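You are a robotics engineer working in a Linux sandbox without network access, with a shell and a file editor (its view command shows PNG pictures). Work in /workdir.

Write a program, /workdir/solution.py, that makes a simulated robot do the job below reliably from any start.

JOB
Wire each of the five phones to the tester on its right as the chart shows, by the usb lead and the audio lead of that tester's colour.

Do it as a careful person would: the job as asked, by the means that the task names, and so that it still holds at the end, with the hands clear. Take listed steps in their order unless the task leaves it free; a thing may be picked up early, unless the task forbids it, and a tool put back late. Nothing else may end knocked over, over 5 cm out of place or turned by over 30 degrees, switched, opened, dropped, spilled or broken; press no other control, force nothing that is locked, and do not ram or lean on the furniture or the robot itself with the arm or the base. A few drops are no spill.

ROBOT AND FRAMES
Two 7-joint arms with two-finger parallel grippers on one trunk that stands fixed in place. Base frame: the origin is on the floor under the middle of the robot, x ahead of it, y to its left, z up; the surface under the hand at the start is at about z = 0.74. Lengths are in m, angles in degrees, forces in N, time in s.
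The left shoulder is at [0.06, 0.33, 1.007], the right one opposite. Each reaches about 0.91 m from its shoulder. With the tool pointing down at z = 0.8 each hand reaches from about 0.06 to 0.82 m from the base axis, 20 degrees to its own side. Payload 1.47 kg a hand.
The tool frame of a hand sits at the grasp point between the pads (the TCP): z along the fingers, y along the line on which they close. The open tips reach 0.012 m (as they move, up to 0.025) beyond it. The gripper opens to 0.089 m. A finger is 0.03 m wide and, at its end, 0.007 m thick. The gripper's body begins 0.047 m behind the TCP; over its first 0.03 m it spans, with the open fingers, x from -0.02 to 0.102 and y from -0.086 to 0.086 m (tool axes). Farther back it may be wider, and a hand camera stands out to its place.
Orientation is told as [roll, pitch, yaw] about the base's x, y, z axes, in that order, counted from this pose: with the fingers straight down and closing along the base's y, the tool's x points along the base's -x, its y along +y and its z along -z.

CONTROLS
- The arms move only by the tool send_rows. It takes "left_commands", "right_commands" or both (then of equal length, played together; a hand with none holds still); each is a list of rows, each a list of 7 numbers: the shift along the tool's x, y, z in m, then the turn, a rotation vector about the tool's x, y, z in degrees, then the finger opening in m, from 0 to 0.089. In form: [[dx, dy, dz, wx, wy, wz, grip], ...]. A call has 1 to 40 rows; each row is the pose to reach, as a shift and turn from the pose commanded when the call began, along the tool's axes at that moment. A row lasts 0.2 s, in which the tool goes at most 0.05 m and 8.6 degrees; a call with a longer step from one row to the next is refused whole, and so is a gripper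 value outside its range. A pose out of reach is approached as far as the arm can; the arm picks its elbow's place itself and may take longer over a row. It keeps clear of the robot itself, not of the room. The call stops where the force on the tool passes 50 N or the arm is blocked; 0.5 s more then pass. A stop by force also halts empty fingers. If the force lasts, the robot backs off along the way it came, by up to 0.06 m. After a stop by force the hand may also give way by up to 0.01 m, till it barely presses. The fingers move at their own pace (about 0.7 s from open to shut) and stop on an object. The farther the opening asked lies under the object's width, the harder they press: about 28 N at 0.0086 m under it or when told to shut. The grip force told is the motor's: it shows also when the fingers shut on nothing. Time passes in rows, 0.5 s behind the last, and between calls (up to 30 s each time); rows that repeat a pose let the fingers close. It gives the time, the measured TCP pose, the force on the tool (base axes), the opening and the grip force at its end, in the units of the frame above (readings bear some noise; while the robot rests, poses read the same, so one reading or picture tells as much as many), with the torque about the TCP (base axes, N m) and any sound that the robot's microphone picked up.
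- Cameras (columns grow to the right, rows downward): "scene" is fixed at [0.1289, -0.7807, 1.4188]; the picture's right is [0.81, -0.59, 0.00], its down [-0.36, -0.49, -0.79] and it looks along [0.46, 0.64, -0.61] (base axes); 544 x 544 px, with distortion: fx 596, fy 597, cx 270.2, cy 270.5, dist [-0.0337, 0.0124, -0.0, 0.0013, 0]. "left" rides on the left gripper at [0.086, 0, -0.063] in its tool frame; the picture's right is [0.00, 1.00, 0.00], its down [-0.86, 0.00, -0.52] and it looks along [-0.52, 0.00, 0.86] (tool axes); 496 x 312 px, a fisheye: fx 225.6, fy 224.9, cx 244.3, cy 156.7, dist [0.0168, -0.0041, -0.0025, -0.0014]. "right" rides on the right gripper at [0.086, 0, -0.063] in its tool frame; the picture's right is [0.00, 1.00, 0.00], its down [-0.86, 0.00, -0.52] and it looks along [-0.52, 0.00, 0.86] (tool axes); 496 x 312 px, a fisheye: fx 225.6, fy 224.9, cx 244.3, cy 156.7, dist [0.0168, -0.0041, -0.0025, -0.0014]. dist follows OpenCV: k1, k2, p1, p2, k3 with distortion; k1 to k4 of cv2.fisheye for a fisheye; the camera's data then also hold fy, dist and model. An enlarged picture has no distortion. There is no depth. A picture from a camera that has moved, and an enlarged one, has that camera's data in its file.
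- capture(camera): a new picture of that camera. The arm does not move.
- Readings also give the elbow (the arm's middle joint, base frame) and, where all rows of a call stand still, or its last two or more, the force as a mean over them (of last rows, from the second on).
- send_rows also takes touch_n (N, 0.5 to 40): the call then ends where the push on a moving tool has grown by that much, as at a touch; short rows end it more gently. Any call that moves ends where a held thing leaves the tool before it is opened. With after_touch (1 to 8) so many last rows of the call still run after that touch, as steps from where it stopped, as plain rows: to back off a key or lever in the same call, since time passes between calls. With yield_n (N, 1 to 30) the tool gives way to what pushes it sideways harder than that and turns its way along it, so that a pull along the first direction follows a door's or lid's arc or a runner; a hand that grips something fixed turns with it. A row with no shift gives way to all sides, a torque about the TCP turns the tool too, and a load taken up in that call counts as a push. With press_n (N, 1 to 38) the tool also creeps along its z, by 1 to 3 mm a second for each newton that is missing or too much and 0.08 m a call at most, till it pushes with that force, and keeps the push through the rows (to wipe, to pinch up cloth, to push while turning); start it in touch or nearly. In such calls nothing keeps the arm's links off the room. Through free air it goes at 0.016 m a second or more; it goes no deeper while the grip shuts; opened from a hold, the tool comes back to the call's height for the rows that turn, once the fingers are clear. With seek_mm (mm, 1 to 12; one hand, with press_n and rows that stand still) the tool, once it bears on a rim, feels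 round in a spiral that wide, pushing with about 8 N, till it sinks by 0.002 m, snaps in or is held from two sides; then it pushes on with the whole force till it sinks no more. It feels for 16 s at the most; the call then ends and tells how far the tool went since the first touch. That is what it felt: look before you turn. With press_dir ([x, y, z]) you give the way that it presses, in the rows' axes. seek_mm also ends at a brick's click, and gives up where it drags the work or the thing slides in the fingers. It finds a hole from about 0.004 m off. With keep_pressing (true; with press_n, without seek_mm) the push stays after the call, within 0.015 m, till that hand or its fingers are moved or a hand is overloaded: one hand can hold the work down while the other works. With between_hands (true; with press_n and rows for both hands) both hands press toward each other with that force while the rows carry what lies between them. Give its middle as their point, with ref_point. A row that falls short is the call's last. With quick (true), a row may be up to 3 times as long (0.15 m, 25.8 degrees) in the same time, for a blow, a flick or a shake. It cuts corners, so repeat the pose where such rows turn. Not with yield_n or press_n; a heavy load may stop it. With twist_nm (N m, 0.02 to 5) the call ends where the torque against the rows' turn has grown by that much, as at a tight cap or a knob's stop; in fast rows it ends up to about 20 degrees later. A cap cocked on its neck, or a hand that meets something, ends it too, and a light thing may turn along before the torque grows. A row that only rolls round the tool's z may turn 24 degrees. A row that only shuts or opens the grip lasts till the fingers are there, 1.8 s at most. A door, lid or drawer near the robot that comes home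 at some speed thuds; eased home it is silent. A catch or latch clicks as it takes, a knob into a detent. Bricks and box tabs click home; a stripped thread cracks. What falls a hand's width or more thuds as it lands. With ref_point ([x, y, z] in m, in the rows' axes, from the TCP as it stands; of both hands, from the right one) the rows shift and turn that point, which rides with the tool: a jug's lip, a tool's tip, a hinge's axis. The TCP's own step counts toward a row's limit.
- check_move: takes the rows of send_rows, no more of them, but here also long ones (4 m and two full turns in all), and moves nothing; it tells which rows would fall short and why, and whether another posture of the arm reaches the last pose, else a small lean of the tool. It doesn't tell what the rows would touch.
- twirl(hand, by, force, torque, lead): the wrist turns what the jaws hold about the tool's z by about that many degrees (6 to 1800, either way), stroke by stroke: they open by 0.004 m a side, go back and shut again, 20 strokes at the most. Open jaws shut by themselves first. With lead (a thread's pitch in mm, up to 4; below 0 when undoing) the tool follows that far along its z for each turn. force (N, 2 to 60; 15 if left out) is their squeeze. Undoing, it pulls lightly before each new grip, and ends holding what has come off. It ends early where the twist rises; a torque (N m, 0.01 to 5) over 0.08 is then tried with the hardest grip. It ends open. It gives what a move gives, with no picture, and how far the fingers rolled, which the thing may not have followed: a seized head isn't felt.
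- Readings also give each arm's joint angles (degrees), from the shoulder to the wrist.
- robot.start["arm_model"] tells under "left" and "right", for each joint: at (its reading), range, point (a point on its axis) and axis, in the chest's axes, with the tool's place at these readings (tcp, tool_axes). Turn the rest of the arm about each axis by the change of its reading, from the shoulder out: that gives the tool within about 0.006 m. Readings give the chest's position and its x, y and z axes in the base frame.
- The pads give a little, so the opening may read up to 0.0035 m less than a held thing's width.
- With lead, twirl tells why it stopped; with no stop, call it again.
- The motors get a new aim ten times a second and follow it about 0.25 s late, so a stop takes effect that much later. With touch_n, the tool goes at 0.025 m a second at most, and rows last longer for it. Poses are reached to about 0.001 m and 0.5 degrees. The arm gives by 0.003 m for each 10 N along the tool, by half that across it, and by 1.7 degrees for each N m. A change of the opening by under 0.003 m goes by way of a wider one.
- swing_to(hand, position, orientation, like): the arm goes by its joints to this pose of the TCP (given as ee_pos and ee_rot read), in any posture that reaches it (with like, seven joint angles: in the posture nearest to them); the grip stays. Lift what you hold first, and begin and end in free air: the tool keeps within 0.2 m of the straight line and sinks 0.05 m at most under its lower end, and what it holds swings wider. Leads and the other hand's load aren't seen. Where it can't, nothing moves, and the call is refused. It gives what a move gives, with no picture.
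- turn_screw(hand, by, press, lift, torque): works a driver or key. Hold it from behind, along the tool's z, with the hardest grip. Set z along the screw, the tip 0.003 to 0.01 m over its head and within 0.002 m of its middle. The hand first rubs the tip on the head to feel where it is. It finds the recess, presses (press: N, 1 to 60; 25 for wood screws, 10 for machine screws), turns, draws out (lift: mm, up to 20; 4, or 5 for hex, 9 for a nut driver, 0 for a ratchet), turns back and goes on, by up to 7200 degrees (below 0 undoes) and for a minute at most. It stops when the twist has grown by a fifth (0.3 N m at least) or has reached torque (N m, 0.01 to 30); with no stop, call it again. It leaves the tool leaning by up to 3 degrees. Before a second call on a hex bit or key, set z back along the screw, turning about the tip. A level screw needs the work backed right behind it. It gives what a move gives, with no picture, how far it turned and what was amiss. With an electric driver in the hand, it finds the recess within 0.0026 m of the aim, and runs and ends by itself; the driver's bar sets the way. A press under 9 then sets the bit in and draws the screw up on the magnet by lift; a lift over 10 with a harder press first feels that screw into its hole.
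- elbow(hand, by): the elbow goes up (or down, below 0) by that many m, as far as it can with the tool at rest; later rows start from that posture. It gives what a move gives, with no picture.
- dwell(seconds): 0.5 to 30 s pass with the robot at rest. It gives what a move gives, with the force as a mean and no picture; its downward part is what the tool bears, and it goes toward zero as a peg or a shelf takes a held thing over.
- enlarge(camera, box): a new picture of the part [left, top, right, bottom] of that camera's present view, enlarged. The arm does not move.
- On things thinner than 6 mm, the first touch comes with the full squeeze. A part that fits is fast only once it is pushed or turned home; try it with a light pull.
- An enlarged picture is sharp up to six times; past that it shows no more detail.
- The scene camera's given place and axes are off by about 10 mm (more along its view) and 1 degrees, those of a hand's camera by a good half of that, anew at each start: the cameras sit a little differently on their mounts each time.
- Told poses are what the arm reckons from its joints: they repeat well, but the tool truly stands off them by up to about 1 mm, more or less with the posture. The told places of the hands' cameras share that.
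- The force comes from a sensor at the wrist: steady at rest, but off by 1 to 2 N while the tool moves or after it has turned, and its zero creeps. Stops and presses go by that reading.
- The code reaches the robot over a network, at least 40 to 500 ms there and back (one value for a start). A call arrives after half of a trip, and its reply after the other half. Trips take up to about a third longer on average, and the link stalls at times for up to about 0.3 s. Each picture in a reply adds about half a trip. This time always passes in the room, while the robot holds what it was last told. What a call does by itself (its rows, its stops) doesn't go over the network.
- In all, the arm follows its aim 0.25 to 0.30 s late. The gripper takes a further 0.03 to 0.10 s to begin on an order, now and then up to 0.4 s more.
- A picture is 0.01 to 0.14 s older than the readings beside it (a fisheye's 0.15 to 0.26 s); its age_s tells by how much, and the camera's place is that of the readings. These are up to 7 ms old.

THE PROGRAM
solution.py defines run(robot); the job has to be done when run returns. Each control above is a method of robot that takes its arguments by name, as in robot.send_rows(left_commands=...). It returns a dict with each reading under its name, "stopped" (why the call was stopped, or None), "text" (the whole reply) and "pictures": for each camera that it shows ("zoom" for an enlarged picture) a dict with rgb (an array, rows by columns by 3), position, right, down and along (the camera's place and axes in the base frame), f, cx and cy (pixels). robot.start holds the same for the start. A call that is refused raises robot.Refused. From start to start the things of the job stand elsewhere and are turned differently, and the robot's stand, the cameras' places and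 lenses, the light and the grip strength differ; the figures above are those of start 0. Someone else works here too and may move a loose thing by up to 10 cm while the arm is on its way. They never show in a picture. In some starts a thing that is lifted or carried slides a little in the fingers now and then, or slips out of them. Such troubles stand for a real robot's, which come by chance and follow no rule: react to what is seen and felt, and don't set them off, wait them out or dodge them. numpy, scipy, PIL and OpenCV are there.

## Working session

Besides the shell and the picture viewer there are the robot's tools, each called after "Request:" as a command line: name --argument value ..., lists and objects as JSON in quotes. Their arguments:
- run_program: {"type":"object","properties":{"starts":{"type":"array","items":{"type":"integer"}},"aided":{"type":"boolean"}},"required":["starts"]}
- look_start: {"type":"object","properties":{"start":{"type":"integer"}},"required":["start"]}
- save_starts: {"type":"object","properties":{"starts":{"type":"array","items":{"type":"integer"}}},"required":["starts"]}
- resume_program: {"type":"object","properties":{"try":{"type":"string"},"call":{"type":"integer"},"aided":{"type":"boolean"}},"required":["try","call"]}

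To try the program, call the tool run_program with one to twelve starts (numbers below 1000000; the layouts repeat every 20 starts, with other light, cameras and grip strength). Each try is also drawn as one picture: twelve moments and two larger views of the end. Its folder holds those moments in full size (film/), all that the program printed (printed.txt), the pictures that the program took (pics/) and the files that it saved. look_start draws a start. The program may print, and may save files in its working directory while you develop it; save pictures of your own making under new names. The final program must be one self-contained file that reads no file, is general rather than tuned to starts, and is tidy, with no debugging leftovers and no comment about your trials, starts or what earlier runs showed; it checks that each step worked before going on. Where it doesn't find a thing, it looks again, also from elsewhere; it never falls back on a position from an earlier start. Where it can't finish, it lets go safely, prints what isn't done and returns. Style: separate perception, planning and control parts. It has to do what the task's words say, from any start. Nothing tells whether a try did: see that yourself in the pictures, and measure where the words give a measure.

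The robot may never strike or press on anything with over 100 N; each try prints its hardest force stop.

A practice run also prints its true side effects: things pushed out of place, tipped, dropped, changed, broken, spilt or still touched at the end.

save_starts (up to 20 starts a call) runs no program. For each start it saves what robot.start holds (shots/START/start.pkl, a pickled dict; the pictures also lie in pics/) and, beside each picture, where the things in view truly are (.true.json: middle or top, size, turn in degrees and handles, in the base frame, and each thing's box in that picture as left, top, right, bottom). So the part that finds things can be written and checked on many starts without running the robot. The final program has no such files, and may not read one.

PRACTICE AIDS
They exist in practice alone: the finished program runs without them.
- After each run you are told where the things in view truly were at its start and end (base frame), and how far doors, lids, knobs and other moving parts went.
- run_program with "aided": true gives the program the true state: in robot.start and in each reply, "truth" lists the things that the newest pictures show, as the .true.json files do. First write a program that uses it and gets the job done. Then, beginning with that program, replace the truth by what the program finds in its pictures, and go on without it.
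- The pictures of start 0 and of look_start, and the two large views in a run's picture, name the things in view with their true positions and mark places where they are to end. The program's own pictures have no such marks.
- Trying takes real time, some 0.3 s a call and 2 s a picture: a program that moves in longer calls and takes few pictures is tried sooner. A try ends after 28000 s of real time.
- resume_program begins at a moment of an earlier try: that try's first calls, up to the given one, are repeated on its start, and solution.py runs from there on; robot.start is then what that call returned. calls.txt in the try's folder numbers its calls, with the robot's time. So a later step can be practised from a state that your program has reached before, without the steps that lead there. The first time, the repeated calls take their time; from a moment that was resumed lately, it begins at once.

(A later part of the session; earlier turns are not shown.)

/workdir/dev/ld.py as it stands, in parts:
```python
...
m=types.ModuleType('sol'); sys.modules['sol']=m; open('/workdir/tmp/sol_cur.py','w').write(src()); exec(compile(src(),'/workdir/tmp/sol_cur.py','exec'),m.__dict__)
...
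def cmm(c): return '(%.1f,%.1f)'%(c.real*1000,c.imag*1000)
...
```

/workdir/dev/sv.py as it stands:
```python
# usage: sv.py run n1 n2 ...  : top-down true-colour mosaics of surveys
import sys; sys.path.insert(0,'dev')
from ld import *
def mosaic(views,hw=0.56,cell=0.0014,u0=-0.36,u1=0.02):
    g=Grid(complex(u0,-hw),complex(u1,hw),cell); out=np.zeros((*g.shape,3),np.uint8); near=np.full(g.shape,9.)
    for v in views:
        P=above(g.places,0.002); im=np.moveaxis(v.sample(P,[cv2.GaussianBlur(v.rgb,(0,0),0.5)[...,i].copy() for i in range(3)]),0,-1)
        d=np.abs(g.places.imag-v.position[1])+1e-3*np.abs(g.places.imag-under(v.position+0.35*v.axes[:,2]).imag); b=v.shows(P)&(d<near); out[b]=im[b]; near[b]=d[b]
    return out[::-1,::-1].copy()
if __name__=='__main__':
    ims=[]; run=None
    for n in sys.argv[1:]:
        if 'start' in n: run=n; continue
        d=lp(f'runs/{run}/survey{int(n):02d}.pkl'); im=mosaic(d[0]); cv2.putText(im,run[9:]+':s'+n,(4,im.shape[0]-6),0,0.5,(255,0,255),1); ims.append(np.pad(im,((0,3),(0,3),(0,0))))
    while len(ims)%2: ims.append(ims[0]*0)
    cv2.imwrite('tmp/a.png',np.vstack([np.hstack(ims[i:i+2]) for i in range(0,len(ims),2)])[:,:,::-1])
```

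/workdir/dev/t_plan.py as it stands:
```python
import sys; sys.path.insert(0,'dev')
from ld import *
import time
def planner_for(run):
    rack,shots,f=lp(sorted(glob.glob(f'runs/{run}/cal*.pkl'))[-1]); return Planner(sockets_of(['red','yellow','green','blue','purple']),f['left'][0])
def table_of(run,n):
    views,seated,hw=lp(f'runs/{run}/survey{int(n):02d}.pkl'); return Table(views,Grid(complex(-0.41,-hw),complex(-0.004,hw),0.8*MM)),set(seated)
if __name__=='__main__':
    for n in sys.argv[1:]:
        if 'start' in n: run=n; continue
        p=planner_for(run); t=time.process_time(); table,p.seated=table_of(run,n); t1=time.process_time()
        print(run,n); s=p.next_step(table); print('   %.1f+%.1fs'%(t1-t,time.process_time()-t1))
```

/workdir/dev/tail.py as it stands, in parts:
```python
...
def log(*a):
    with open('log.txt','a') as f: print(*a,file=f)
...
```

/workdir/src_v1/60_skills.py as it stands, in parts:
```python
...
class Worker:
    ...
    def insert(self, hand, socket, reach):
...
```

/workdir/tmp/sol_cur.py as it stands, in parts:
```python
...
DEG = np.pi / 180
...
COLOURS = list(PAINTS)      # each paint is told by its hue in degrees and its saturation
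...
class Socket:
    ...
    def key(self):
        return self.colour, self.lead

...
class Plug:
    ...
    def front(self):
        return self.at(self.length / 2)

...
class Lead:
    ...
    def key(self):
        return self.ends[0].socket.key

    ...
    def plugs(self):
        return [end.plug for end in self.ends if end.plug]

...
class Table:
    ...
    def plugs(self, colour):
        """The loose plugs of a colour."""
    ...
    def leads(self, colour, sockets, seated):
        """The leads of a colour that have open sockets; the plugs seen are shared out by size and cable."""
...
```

View /workdir/tmp/a.png

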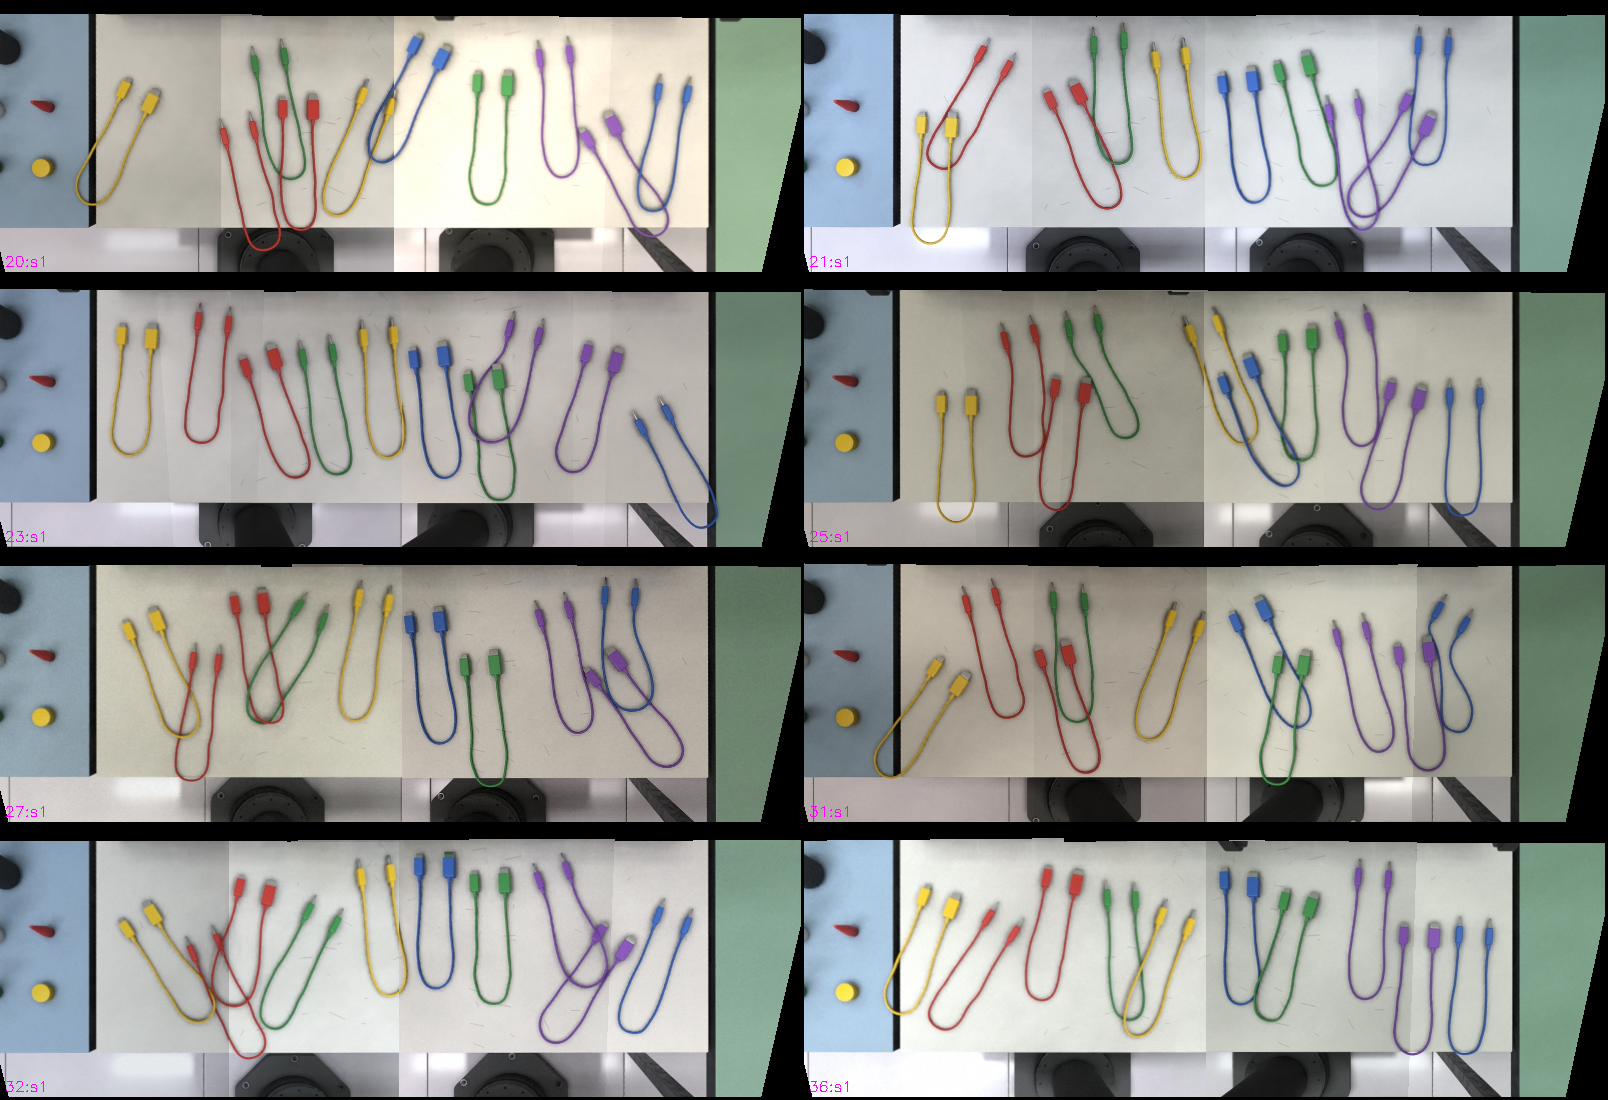

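```bash
cd /workdir && python3 dev/an.py '013*'
```

```text
== 013_start20:  rup/l rut/l but/r bup/r rap/l
  s6 0.2 MOVE rat/lb c6 (-115.0,237.6) ; rat/l gat/r gap/l yap/l yat/r gup/r gut/r pat/r pap/r
  s16 6.9 MOVE bat/rb c16 (-95.0,-240.4) ;
  s17 7.0 MOVE yup/lb c17 (-95.0,234.3) ; yup/l
  s19 6.2 yut/l c19 !!lead is caught or has slipped ; yut/r
  s21 9.3 MOVE bat/rb c21 (-75.0,-224.4) ; bap/r
  s23 5.3 bat/r c23 !!lead is caught or has slipped ;
  s24 1.8 bat/r c24 !!lead is caught or has slipped ;
  s25 5.4 bat/r c25 !!lead is caught or has slipped ;
  s26 9.0 bat/r c26 !!lead is caught or has slipped ;
  s27 8.4 MOVE bat/rb c27 (-75.0,-288.4) !!lead is caught or has slipped ;
  s28 6.6 MOVE bat/rb c28 (-100.0,-212.4) ;
  s29 -2.8 bat/r c29 !!fingers did not get just the plug ;
  s30 0.7 bat/r c30 h18 DROOP-12 PUSH-F[-1.2] ok ;
  s31 7.1 MOVE pup/rr c31 (-105.0,-341.1) ; pup/r
  s33 -4.0 put/r c33 h20 ok GAPS yellow [('audio', (1.1)), ('audio', (1.3)), ('wide', (0.4)), ('small', (0.8))] PUSH-F[-0.6] GAPS purple [('audio', (1.4)), ('wide', (-0.6)), ('audio', (0.4)), ('small', (-0.4))] PUSH-F[0.0] ;
== 013_start21:  rat/l rap/l rup/l rut/l but/r bup/r gup/r gut/r bap/r bat/r gat/r
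  s12 -2.0 gap/l c12 !!fingers did not get just the plug ;
  s13 1.6 gap/l c13 h12 DROOP7 ok ; yut/l yup/l yap/l
  s17 6.4 MOVE yat/lc c17 (-60.0,91.6) ;
  s18 5.8 yat/l c18 !!fingers did not get down to the table ;
  s19 6.1 yat/r c19 !!fingers did not get down to the table ;
  s20 9.5 MOVE yat/lc c20 (-100.0,39.6) !!lead is no longer where it was ;
  s21 9.8 MOVE yat/lc c21 (-100.0,127.6) !!lead is caught or has slipped ;
  s22 6.9 MOVE yat/lc c22 (-85.0,87.6) !!fingers did not get just that lead ;
  s23 8.5 MOVE yat/lc c23 (-85.0,103.6) ; yat/l
  s25 8.6 MOVE put/rb c25 (-95.0,-310.5) !!fingers did not get just that lead ;
  s26 11.0 MOVE pap/rr c26 (-70.0,-324.0) ; pap/r pat/r
  s29 8.1 MOVE pup/rr c29 (-95.0,-353.1) ; pup/r
  s31 -3.5 put/r c31 h20 ok GAPS yellow [('small', (0.3)), ('audio', (0.0)), ('wide', (1.4)), ('audio', (0.0))] PUSH-F[0.0] ;
== 013_start23:  put/r pup/r pat/r pap/r but/r bup/r gup/r gut/r rat/l rap/l rup/l rut/l gat/r gap/l yut/r
  s16 5.0 MOVE yup/lc c16 (-95.0,202.3) !!lead is caught or has slipped ;
  s17 5.7 MOVE yup/lc c17 (-115.0,194.3) ;
  s18 -4.0 yup/l c18 h16 PUSH-F[-4.7] SEEK-T[0.0] ;
  s19 4.9 yap/l c19 !!lead is caught or has slipped ;
  s20 3.9 yap/r c20 h17 PUSH-F[-1.4] ok ;
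  s21 6.8 MOVE bat/rb c21 (-100.0,-232.4) ; bat/r
  s23 13.7 MOVE yat/lc c23 (-80.0,103.6) !!lead is no longer where it was ;
  s24 9.7 MOVE yat/lc c24 (-80.0,103.6) !!lead is caught or has slipped ;
  s25 12.2 MOVE yat/lc c25 (-80.0,103.6) !!lead is caught or has slipped ;
  s26 10.0 MOVE yat/lc c26 (-80.0,103.6) ;
  s27 -1.8 yat/r c27 h19 PUSH-F[-0.8] PUSH-F[-3.6] PUSH-F[-6.1] !!plug did not go in ;
  s28 -3.5 yat/l c28 h20 PUSH-F[-1.7] ok ;
  s29 16.2 MOVE bap/rc c29 (-75.0,-155.6) ;
  s30 -1.0 bap/r c30 !!lead is caught or has slipped ;
  s31 12.7 MOVE bap/rc c31 (-95.0,-139.6) ;
  s32 -1.9 bap/r c32 !!lead is caught or has slipped ;
  s33 1.8 bap/r c33 !!fingers did not get down to the table ;
  s34 4.9 bap/r c34 h21 ok GAPS red [('audio', None), ('audio', (2.9)), ('wide', (6.4)), ('small', None)] PUSH-F[-0.6] GAPS red [('audio', None), ('audio', (0.9)), ('wide', (9.0)), ('small', None)] PUSH-F[-6.9] GAPS red [('audio', None), ('wide', (6.8)), ('small', None)] PUSH-F[-6.5] GAPS yellow [('small', None), ('wide', (1.5)), ('audio', None), ('audio', (1.9))] PUSH-F[-1.0] PUSH-F[-1.9] GAPS yellow [('small', None), ('wide', (0.2)), ('audio', None), ('audio', (1.1))] GAPS yellow [('small', None), ('audio', None)] GAPS green [('wide', (1.3)), ('small', (-1.2)), ('audio', (0.3)), ('audio', (6.0))] PUSH-F[-0.2] GAPS green [('wide', (-0.2)), ('audio', (5.2))] GAPS green [('audio', (5.9))] GAPS blue [('wide', (4.1)), ('small', (0.3)), ('audio', (0.7)), ('audio', (0.5))] PUSH-F[1.1] GAPS blue [('wide', (1.5))] ;
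  s35 3.8 rut/l c35 !!plug lay on its side ;
  s36 1.0 rut/r c36 !!lead is caught or has slipped ;
  s37 3.5 rut/l c37 !!plug lay on its side ;
  s38 3.7 MOVE rat/lc c38 (-100.0,241.6) ;
  s39 4.8 MOVE gap/lc c39 (-100.0,38.4) !!lead is no longer where it was ;
  s40 6.0 MOVE rut/lb c40 (-75.0,281.5) ;
  s41 0.0 rut/l c41 !!plug lay on its side ;
  s42 0.7 rut/r c42 !!lead is caught or has slipped ;
  s43 -4.0 rat/l c43 h22 PUSH-F[-12.9] SEEK-F[-5.5] PUSH-F[-6.3] ok ;
  s44 6.6 MOVE gap/lc c44 (-110.0,34.4) ;
  s45 9.7 MOVE gap/lc c45 (-95.0,18.4) !!lead is no longer where it was ;
  s46 9.7 MOVE rup/lb c46 (-95.0,392.3) !!lead is no longer where it was ;
  s47 11.3 MOVE yap/lc c47 (-75.0,188.4) ; yup/l yap/l
  s50 12.0 MOVE gap/lc c50 (-80.0,58.4) !!lead is caught or has slipped ;
  s51 13.1 MOVE rup/lr c51 (-100.0,342.9) !!lead is no longer where it was ;
  s52 13.1 MOVE rup/lr c52 (-100.0,338.9) !!lead is no longer where it was ;
  s53 13.6 MOVE rup/lc c53 (-85.0,400.3) !!lead is no longer where it was ;
  s54 13.1 MOVE rup/lr c54 (-100.0,338.9) !!lead is no longer where it was ;
  s55 14.9 MOVE rup/lb c55 (-95.0,392.3) !!lead is no longer where it was ;
  s56 17.4 MOVE gap/lc c56 (-80.0,58.4) !!lead is caught or has slipped ;
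  s57 11.0 MOVE gap/lc c57 (-80.0,62.4) !!lead is no longer where it was ;
  s58 20.0 MOVE gap/lc c58 (-80.0,62.4) !!lead is no longer where it was ;
  s59 20.9 MOVE gap/lc c59 (-80.0,62.4) !!lead is no longer where it was ;
  s60 23.0 MOVE gap/lc c60 (-80.0,62.4) !!lead is no longer where it was ;
  s61 24.8 MOVE gap/lc c61 (-80.0,62.4) !!lead is no longer where it was ;
  s62 19.5 MOVE gap/lc c62 (-80.0,62.4) !!lead is no longer where it was ;
  s63 24.1 MOVE gap/lc c63 (-80.0,62.4) !!lead is no longer where it was ;
  s64 NONE ;
  s65 NONE ;
  s66 NONE GAPS yellow [('small', (0.9)), ('wide', (0.2)), ('audio', (0.2)), ('audio', (2.9))] PUSH-F[-0.6] GAPS green [('wide', (1.6)), ('small', (-1.5)), ('audio', (0.2))] GAPS green [('wide', (1.8))] GAPS green [('wide', (2.9))] ;
  s67 4.9 MOVE gut/lc c64 (-95.0,-38.5) ;
  s68 9.6 MOVE gut/lc c65 (-100.0,21.5) !!lead is caught or has slipped ; gut/r
  s70 NONE ;
  s71 NONE ;
  s72 NONE ;
== 013_start25:  put/r
  s2 -2.1 pup/r c2 h2 PUSH-F[-13.5] !!plug did not go in ; pup/r pat/r
  s5 0.2 MOVE pap/rb c5 (-65.0,-221.6) ; pap/r rat/l rap/l rup/l
  s10 -2.5 rut/l c10 !!fingers did not get down to the table ;
  s11 0.5 MOVE rut/lb c11 (-100.0,253.5) ; rut/l but/r bup/r yap/l yat/l gat/l gap/l
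  s19 5.2 bap/r c19 !!lead is caught or has slipped ;
  s20 6.6 MOVE gut/rb c20 (-95.0,-42.5) ; bat/r bap/r
  s23 7.1 MOVE yup/lr c23 (-100.0,172.9) ; yut/l yup/l
  s26 9.7 MOVE gut/lb c26 (-100.0,-66.5) ;
  s27 11.3 gut/r c27 h20 DROOP5 ok ;
  s28 9.7 MOVE gup/lc c28 (-60.0,16.3) !!lead is no longer where it was ;
  s29 11.1 MOVE gup/lc c29 (-60.0,12.3) !!lead is no longer where it was ;
  s30 14.9 MOVE gup/lc c30 (-60.0,12.3) !!lead is caught or has slipped ;
  s31 19.5 MOVE gup/lc c31 (-60.0,12.3) !!lead is caught or has slipped ;
  s32 12.1 MOVE gup/lc c32 (-60.0,12.3) !!lead is no longer where it was ;
  s33 13.5 MOVE gup/lc c33 (-60.0,12.3) !!lead is no longer where it was ;
  s34 22.2 MOVE gup/lc c34 (-60.0,12.3) !!lead is caught or has slipped ;
  s35 14.6 MOVE gup/lc c35 (-60.0,12.3) !!lead is no longer where it was ;
  s36 14.7 MOVE gup/lc c36 (-60.0,12.3) !!lead is no longer where it was ;
  s37 16.1 MOVE gup/lc c37 (-60.0,12.3) !!lead is no longer where it was ;
  s38 17.9 MOVE gup/lc c38 (-60.0,12.3) !!lead is no longer where it was ;
  s39 NONE ;
  s40 NONE ;
  s41 NONE ;
== 013_start27:  but/r bup/r bap/r
  s4 -4.0 bat/r c4 h4 PUSH-F[-9.9] SEEK-T[1.2] ; rup/l rut/l
  s7 5.0 gat/r c7 h7 DROOP-6 PUSH-F[-13.5] SEEK-F[-5.4] ok ;
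  s8 -4.0 gap/r c8 !!fingers did not get just the plug ; gap/l
  s10 2.6 yap/l c10 !!lead is caught or has slipped ;
  s11 5.2 yap/r c11 h9 PUSH-F[-12.0] SEEK-F[-2.8] ok ; yat/l
  s13 5.1 yut/l c13 !!fingers did not get just the plug ; rat/l
  s15 -1.9 rap/l c15 !!fingers did not get down to the table ; yup/l
  s17 1.9 rap/l c17 !!plug cannot be taken as it lies ;
  s18 2.7 MOVE rap/lb c18 (-80.0,386.4) !!lead is caught or has slipped ;
  s19 4.3 MOVE yut/lc c19 (-80.0,163.5) !!fingers did not get just that lead ;
  s20 5.7 MOVE yut/lc c20 (-75.0,159.5) ; yut/l
  s22 0.8 MOVE rap/lb c22 (-115.0,358.4) ; rap/l pat/r
  s25 1.8 MOVE pap/rb c25 (-85.0,-241.6) ;
  s26 -2.7 pap/r c26 h16 DROOP7 PUSH-F[3.6] PUSH-F[3.8] PUSH-F[0.2] !!plug did not go in ; pap/r gup/r
  s29 -2.5 gut/r c29 !!fingers did not get down to the table ;
  s30 4.4 MOVE gut/lc c30 (-100.0,-62.5) ; gut/r
  s32 7.9 MOVE pup/rb c32 (-65.0,-291.7) ;
  s33 1.6 pup/r c33 h20 DROOP6 ok ;
  s34 5.4 MOVE put/rb c34 (-90.0,-310.5) ;
  s35 -4.0 put/r c35 h21 ok GAPS red [('wide', None), ('small', (0.3)), ('audio', (0.3)), ('audio', (0.0))] GAPS red [('wide', None)] GAPS red [('wide', None)] GAPS yellow [('small', None), ('audio', (0.8)), ('wide', (-0.2)), ('audio', (-0.2))] GAPS yellow [('small', None)] GAPS yellow [('small', None)] GAPS green [('audio', (0.0)), ('small', (-0.7)), ('audio', None), ('wide', (-0.7))] GAPS green [('audio', None)] GAPS green [('audio', None)] ;
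  s36 5.0 MOVE rut/lc c36 (-60.0,289.5) ; rut/l
  s38 7.3 MOVE gap/lc c38 (-90.0,54.4) !!lead is no longer where it was ;
  s39 0.5 MOVE gap/lb c39 (-115.0,78.4) ;
  s40 -2.1 gap/l c40 h23 DROOP6 PUSH-F[-2.7] ok ;
  s41 11.1 MOVE yup/lc c41 (-90.0,174.3) !!fingers did not get just that lead ;
  s42 13.3 MOVE yup/lc c42 (-95.0,242.3) !!lead is caught or has slipped ;
  s43 17.6 MOVE yup/lc c43 (-95.0,242.3) !!lead is no longer where it was ;
  s44 18.4 MOVE yup/lc c44 (-95.0,178.3) !!lead is caught or has slipped ;
  s45 21.5 MOVE yup/lc c45 (-95.0,178.3) ;
  s46 13.3 MOVE yup/lc c46 (-100.0,126.3) !!lead is caught or has slipped ;
  s47 11.8 MOVE yup/lc c47 (-100.0,126.3) !!fingers did not get down to the table ;
  s48 14.8 MOVE yup/lc c48 (-100.0,130.3) !!lead is caught or has slipped ;
  s49 15.8 MOVE yup/lc c49 (-100.0,130.3) ;
  s50 NONE ;
  s51 NONE ;
  s52 NONE GAPS yellow [('audio', None), ('wide', None), ('audio', (0.0))] GAPS yellow [('audio', None), ('wide', None)] GAPS yellow [('audio', None), ('wide', None)] ; yat/l
  s54 NONE ;
  s55 NONE ;
  s56 NONE ;
== 013_start31:  rat/l rap/l rup/l
  s4 1.9 MOVE rut/lb c4 (-100.0,245.5) ; rut/l pup/r put/r pat/r
  s9 0.2 MOVE pap/rb c9 (-90.0,-217.6) ;
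  s10 3.1 MOVE pap/rb c10 (-70.0,-237.6) ; pap/r yap/l yat/r gup/r gut/r but/r bup/r bap/r
  s19 5.1 MOVE bat/rc c19 (-60.0,-224.4) ;
  s20 -1.6 bat/r c20 !!fingers did not get just the plug ;
  s21 2.0 bat/r c21 h16 DROOP12 ok ;
  s22 7.1 MOVE gat/lb c22 (-100.0,-34.4) ;
  s23 8.9 MOVE yup/lb c23 (-95.0,234.3) ;
  s24 10.1 MOVE gap/lr c24 (-100.0,8.0) ; gap/l
  s26 -2.3 gat/r c26 h18 DROOP-6 PUSH-F[-1.0] ok ;
  s27 10.4 yup/r c27 h19 DROOP18 PUSH-F[-6.6] SEEK-T[1.0] ;
  s28 6.1 yut/l c28 !!lead has slipped ;
  s29 7.7 MOVE yut/lc c29 (-85.0,139.5) !!fingers did not get just that lead ;
  s30 9.5 MOVE yut/lc c30 (-70.0,143.5) !!fingers did not get just that lead ;
  s31 11.2 MOVE yut/lc c31 (-70.0,143.5) !!lead is no longer where it was ;
  s32 12.3 MOVE yut/lc c32 (-75.0,143.5) !!fingers did not get just that lead ;
  s33 12.7 MOVE yut/lc c33 (-65.0,143.5) !!lead is no longer where it was ;
  s34 13.7 MOVE yut/lc c34 (-70.0,143.5) ;
  s35 -2.7 yut/l c35 h20 ok GAPS red [('wide', (0.2)), ('audio', (0.4)), ('audio', (0.4)), ('small', None)] GAPS red [('small', None)] GAPS red [('small', None)] GAPS purple [('small', (-0.1)), ('audio', (8.9)), ('wide', (0.2)), ('audio', (0.9))] PUSH-F[-7.3] GAPS purple [('audio', (6.8))] PUSH-F[-0.1] ;
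  s36 -4.0 rup/l c36 !!fingers did not get just the plug ;
  s37 -0.5 rup/l c37 !!fingers did not get just the plug ;
  s38 3.0 rup/l c38 !!fingers did not get just the plug ;
  s39 3.4 MOVE rup/lb c39 (-110.0,352.3) !!fingers did not get just that lead ;
  s40 6.5 rup/l c40 !!fingers did not get just the plug ;
  s41 7.3 MOVE rup/lc c41 (-110.0,352.3) !!fingers did not get just that lead ;
  s42 9.1 MOVE rup/lc c42 (-110.0,352.3) ;
  s43 -2.6 rup/l c43 h21 DROOP10 ok ;
== 013_start32:  rup/l rut/l put/r pup/r rat/l
  s6 -1.6 rap/l c6 h6 DROOP6 PUSH-F[-1.5] PUSH-F[-4.9] PUSH-F[-7.1] !!lead is caught or has slipped ; rap/l
  s8 2.3 yut/l c8 !!lead is caught or has slipped ; yup/l
  s10 3.7 MOVE yut/lc c10 (-60.0,159.5) !!fingers did not get just that lead ;
  s11 5.4 MOVE yut/lc c11 (-60.0,155.5) ; yut/l yap/l yat/l gup/l gut/r
  s17 6.9 MOVE pap/rb c17 (-80.0,-233.6) ;
  s18 7.0 MOVE but/rb c18 (-65.0,-144.5) ; but/r
  s20 6.9 MOVE bup/rc c20 (-60.0,-97.7) !!fingers did not get just that lead ;
  s21 8.4 MOVE bup/lc c21 (-60.0,-97.7) ; bup/r
  s23 6.7 MOVE gat/lb c23 (-100.0,-38.4) ; bap/r
  s25 6.2 bat/r c25 !!fingers did not get down to the table ;
  s26 6.9 MOVE bat/rc c26 (-65.0,-252.4) ; bat/r gat/r
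  s29 6.7 gap/l c29 !!fingers did not get down to the table ;
  s30 6.9 MOVE gap/lc c30 (-85.0,74.4) !!fingers did not get just that lead ;
  s31 8.4 MOVE gap/lc c31 (-80.0,70.4) ; gap/l
  s33 11.2 MOVE pap/rr c33 (-105.0,-320.0) !!lead is caught or has slipped ;
  s34 17.3 MOVE pat/rr c34 (-100.0,-316.0) !!lead is caught or has slipped ;
  s35 15.6 MOVE pat/rr c35 (-100.0,-308.0) !!lead is caught or has slipped ;
  s36 10.2 MOVE pap/rr c36 (-95.0,-368.0) ; pap/r
  s38 10.5 MOVE pat/rc c38 (-85.0,-318.4) ;
  s39 11.5 MOVE pat/rb c39 (-65.0,-374.4) !!lead is caught or has slipped ;
  s40 11.1 MOVE pat/rb c40 (-60.0,-390.4) !!fingers did not get down to the table ;
  s41 16.8 MOVE pat/rc c41 (-60.0,-374.4) ;
  s42 -3.2 pat/r c42 h21 ok GAPS blue [('wide', (0.1)), ('small', (0.4)), ('audio', (2.6)), ('audio', (0.3))] GAPS blue [('audio', (3.3))] ;
== 013_start36:  put/r pup/r pat/r pap/r gup/r gut/r but/r
  s8 -3.7 bup/r c8 !!lead is caught or has slipped ;
  s9 -1.5 bup/l c9 !!fingers did not get just the plug ;
  s10 1.1 bup/r c10 !!lead is caught or has slipped ; bup/l rup/l rut/l rat/l
  s15 4.0 MOVE rap/lc c15 (-85.0,314.4) !!fingers did not get just that lead ; yap/l yat/r
  s18 6.0 MOVE rap/lc c18 (-95.0,310.4) ;
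  s19 6.4 MOVE gap/lb c19 (-75.0,70.4) ;
  s20 6.9 MOVE bat/rb c20 (-100.0,-248.4) ;
  s21 7.2 gap/r c21 h14 DROOP6 ok ;
  s22 7.3 MOVE yup/lb c22 (-100.0,266.3) ; rap/l
  s24 6.2 yup/l c24 !!lead is caught or has slipped ;
  s25 9.7 MOVE bap/rb c25 (-85.0,-151.6) ;
  s26 10.4 MOVE gat/lc c26 (-100.0,-22.4) ; gat/r bat/r bap/r
  s30 17.0 MOVE yup/lr c30 (-100.0,172.9) ; yut/l
  s32 -2.0 yup/l c32 !!fingers did not get down to the table ;
  s33 1.5 yup/l c33 h20 DROOP6 ok GAPS green [('wide', (2.7))] PUSH-F[1.1] ;
```

```bash
cd /workdir && cat > dev/t_drag.py <<'EOF'
import sys; sys.path.insert(0,'dev')
from t_plan import *
import re
m.log=lambda *a:None
for run in sys.argv[1:]:
    p=planner_for(run); tests=[l.split() for l in open(f'runs/{run}/log.txt') if l.startswith('TEST')]
    def leads_at(n):
        t,_=table_of(run,n); return {l.key[0][0]+l.key[1][0]:l for c in COLOURS for l in t.leads(c,p.sockets,set())},t
    prev,_=leads_at(1)
    for n,t in enumerate(tests[:4]):
        cur,tb=leads_at(n+2); a,b=prev[t[1]],cur[t[1]]
        if len(a.plugs)==2 and len(b.plugs)==2:
            ca,cb=(np.mean([q.middle for q in l.plugs]) for l in (a,b))
            ga,gb=(abs(l.plugs[0].middle-l.plugs[1].middle) for l in (a,b))
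            others={k:max(abs(x.middle-y.middle) for x,y in zip(prev[k].plugs,cur[k].plugs)) for k in prev if k!=t[1] and len(prev[k].plugs)==len(cur[k].plugs)==2}
            print(run[4:],t[1],'over',t[3],'moved',cmm(cb-ca),'gap %.0f->%.0f'%(ga*1e3,gb*1e3),'fronts',[round(q.front.real*1e3) for q in b.plugs],'yaws',[round(q.yaw/DEG) for q in b.plugs],'others',{k:round(v*1e3) for k,v in others.items() if v>0.005},' '.join(t[4:9]))
        else: print(run[4:],t[1],'plugs',len(a.plugs),len(b.plugs))
        prev=cur
EOF
(python3 dev/t_drag.py 014_start20 014_start21 014_start23 014_start25 > tmp/d1.txt &  python3 dev/t_drag.py 014_start27 014_start31 014_start32 014_start36 > tmp/d2.txt; wait); cat tmp/d1.txt tmp/d2.txt
```

```text
start20 ra over 0 moved (-38.3,-7.4) gap 42->59 fronts [-198, -187] yaws [7, 19] others {} l (-326.4,186.2) y105 t0/0 c0.0
start20 ru over 0 moved (-66.9,-6.1) gap 42->59 fronts [-189, -185] yaws [-1, 4] others {} l (-298.1,133.0) y106 t0/0 c8.2
start20 gu over 0 moved (-102.5,6.2) gap 42->74 fronts [-187, -192] yaws [-5, 1] others {} r (-263.5,-118.6) y-97 t0/0 c0.0
start20 pa over 0 moved (-144.5,0.8) gap 42->76 fronts [-196, -187] yaws [5, 12] others {} r (-224.6,-225.8) y-90 t0/14 c1.9
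start21 pu over 0 moved (-1.7,1.4) gap 44->43 fronts [-119, -144] yaws [-29, -24] others {} r (-275.8,-211.1) y-112 t0/0 c11.5
start21 pa over 0 moved (-65.5,-19.0) gap 41->51 fronts [-186, -188] yaws [4, 14] others {'pu': 13} r (-296.4,-225.4) y-77 t0/3 c12.7
start21 gu over 0 moved (-128.4,-22.6) gap 42->80 fronts [-205, -183] yaws [9, 11] others {'pa': 20} r (-238.1,-166.9) y-78 t0/0 c0.0
start21 ru over 1 moved (-87.6,-18.2) gap 41->57 fronts [-197, -188] yaws [14, 37] others {'ga': 50} l (-268.3,139.2) y82 t0/0 c1.5
start23 ru over 0 moved (-103.1,-27.5) gap 42->76 fronts [-205, -184] yaws [10, 15] others {} r (-260.2,146.6) y-84 t0/0 c0.5
start23 pu over 0 moved (-107.9,25.7) gap 42->77 fronts [-180, -204] yaws [-12, -9] others {} r (-251.6,-234.6) y-112 t2/24 c3.6
start23 pa over 0 moved (-137.6,24.3) gap 42->76 fronts [-177, -198] yaws [-7, -12] others {} r (-212.7,-128.3) y-89 t0/21 c4.6
start23 ra over 0 moved (-155.3,7.0) gap 42->88 fronts [-187, -197] yaws [-5, -4] others {} l (-212.7,278.4) y91 t0/8 c1.3
start25 pu over 0 moved (-58.6,10.2) gap 42->56 fronts [-188, -202] yaws [-15, -7] others {} r (-303.7,-236.0) y-110 t0/0 c0.0
start25 ru over 0 moved (-61.7,7.7) gap 42->52 fronts [-186, -197] yaws [-16, -3] others {} l (-301.6,218.8) y51 t0/0 c2.5
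start25 ra over 0 moved (-136.3,5.1) gap 42->77 fronts [-200, -184] yaws [10, 12] others {'ru': 11} l (-231.3,254.7) y98 t0/0 c0.5
start25 pa over 0 moved (-155.0,2.6) gap 42->79 fronts [-200, -189] yaws [11, 14] others {'pu': 24} r (-216.2,-214.0) y-92 t0/0 c7.9
start27 gu over 0 moved (-61.1,-4.6) gap 42->63 fronts [-192, -192] yaws [-1, 10] others {} r (-306.5,-120.5) y-109 t0/0 c2.0
start27 pa over 0 moved (-137.5,-15.3) gap 42->75 fronts [-206, -185] yaws [10, 18] others {} r (-232.4,-251.2) y-81 t0/4 c7.1
start27 pu over 1 moved (-54.3,-33.0) gap 42->66 fronts [-210, -174] yaws [38, 33] others {'ba': 11} r (-277.4,-384.1) y-55 t0/0 c0.0
start27 ra over 1 moved (-65.0,-1.6) gap 35->52 fronts [-188, -192] yaws [-22, -2] others {'yu': 11} l (-299.9,294.0) y87 t0/0 c0.0
start31 gu over 0 moved (-60.0,-1.1) gap 36->59 fronts [-188, -192] yaws [-17, -3] others {'bu': 9} r (-305.2,-99.9) y-99 t0/6 c7.3
start31 ru over 0 moved (-74.1,-12.3) gap 39->59 fronts [-190, -194] yaws [14, 25] others {'ga': 9} l (-288.6,166.9) y89 t0/0 c0.5
start31 pu over 0 moved (-2.4,-0.2) gap 42->42 fronts [-117, -113] yaws [8, 8] others {} r (-285.6,-313.5) y-88 t10/25 c5.8
start31 pa over 0 moved (-76.3,-18.6) gap 42->77 fronts [-175, -151] yaws [8, 15] others {} l (-256.4,-253.1) y123 t0/0 c4.6
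start32 pu over 0 moved (-59.4,35.5) gap 42->67 fronts [-173, -211] yaws [-30, -21] others {} r (-276.7,-203.8) y-135 t0/0 c0.5
start32 ga over 0 moved (-0.0,-0.1) gap 42->42 fronts [-91, -110] yaws [-27, -27] others {} l (-262.2,176.3) y89 t0/0 c9.8
start32 ru over 0 moved (-131.4,11.8) gap 42->39 fronts [-188, -198] yaws [-23, -10] others {'ra': 20} l (-230.5,238.9) y81 t0/0 c7.2
start32 gu over 0 moved (-140.4,-1.5) gap 42->81 fronts [-193, -188] yaws [-2, 1] others {} r (-228.0,-128.9) y-94 t0/0 c0.0
start36 pu over 0 moved (-1.1,-0.0) gap 42->42 fronts [-125, -126] yaws [-3, -4] others {} r (-297.5,-288.2) y-97 t11/24 c6.1
start36 ra over 0 moved (-62.1,39.4) gap 42->68 fronts [-157, -191] yaws [-31, -22] others {} r (-260.7,373.5) y-125 t0/0 c3.0
start36 gu over 0 moved (-111.7,19.4) gap 37->66 fronts [-184, -200] yaws [-18, -7] others {} r (-250.7,-87.1) y-110 t0/11 c1.1
start36 ru over 0 moved (-144.4,26.7) gap 42->85 fronts [-183, -200] yaws [-9, -5] others {} l (-220.6,235.2) y64 t0/10 c1.5
```

```bash
cd /workdir && python3 dev/sv.py 013_start27 5 6 7 9 013_start32 1 2 3 5 013_start21 9 11
```

```text
(no output)
```

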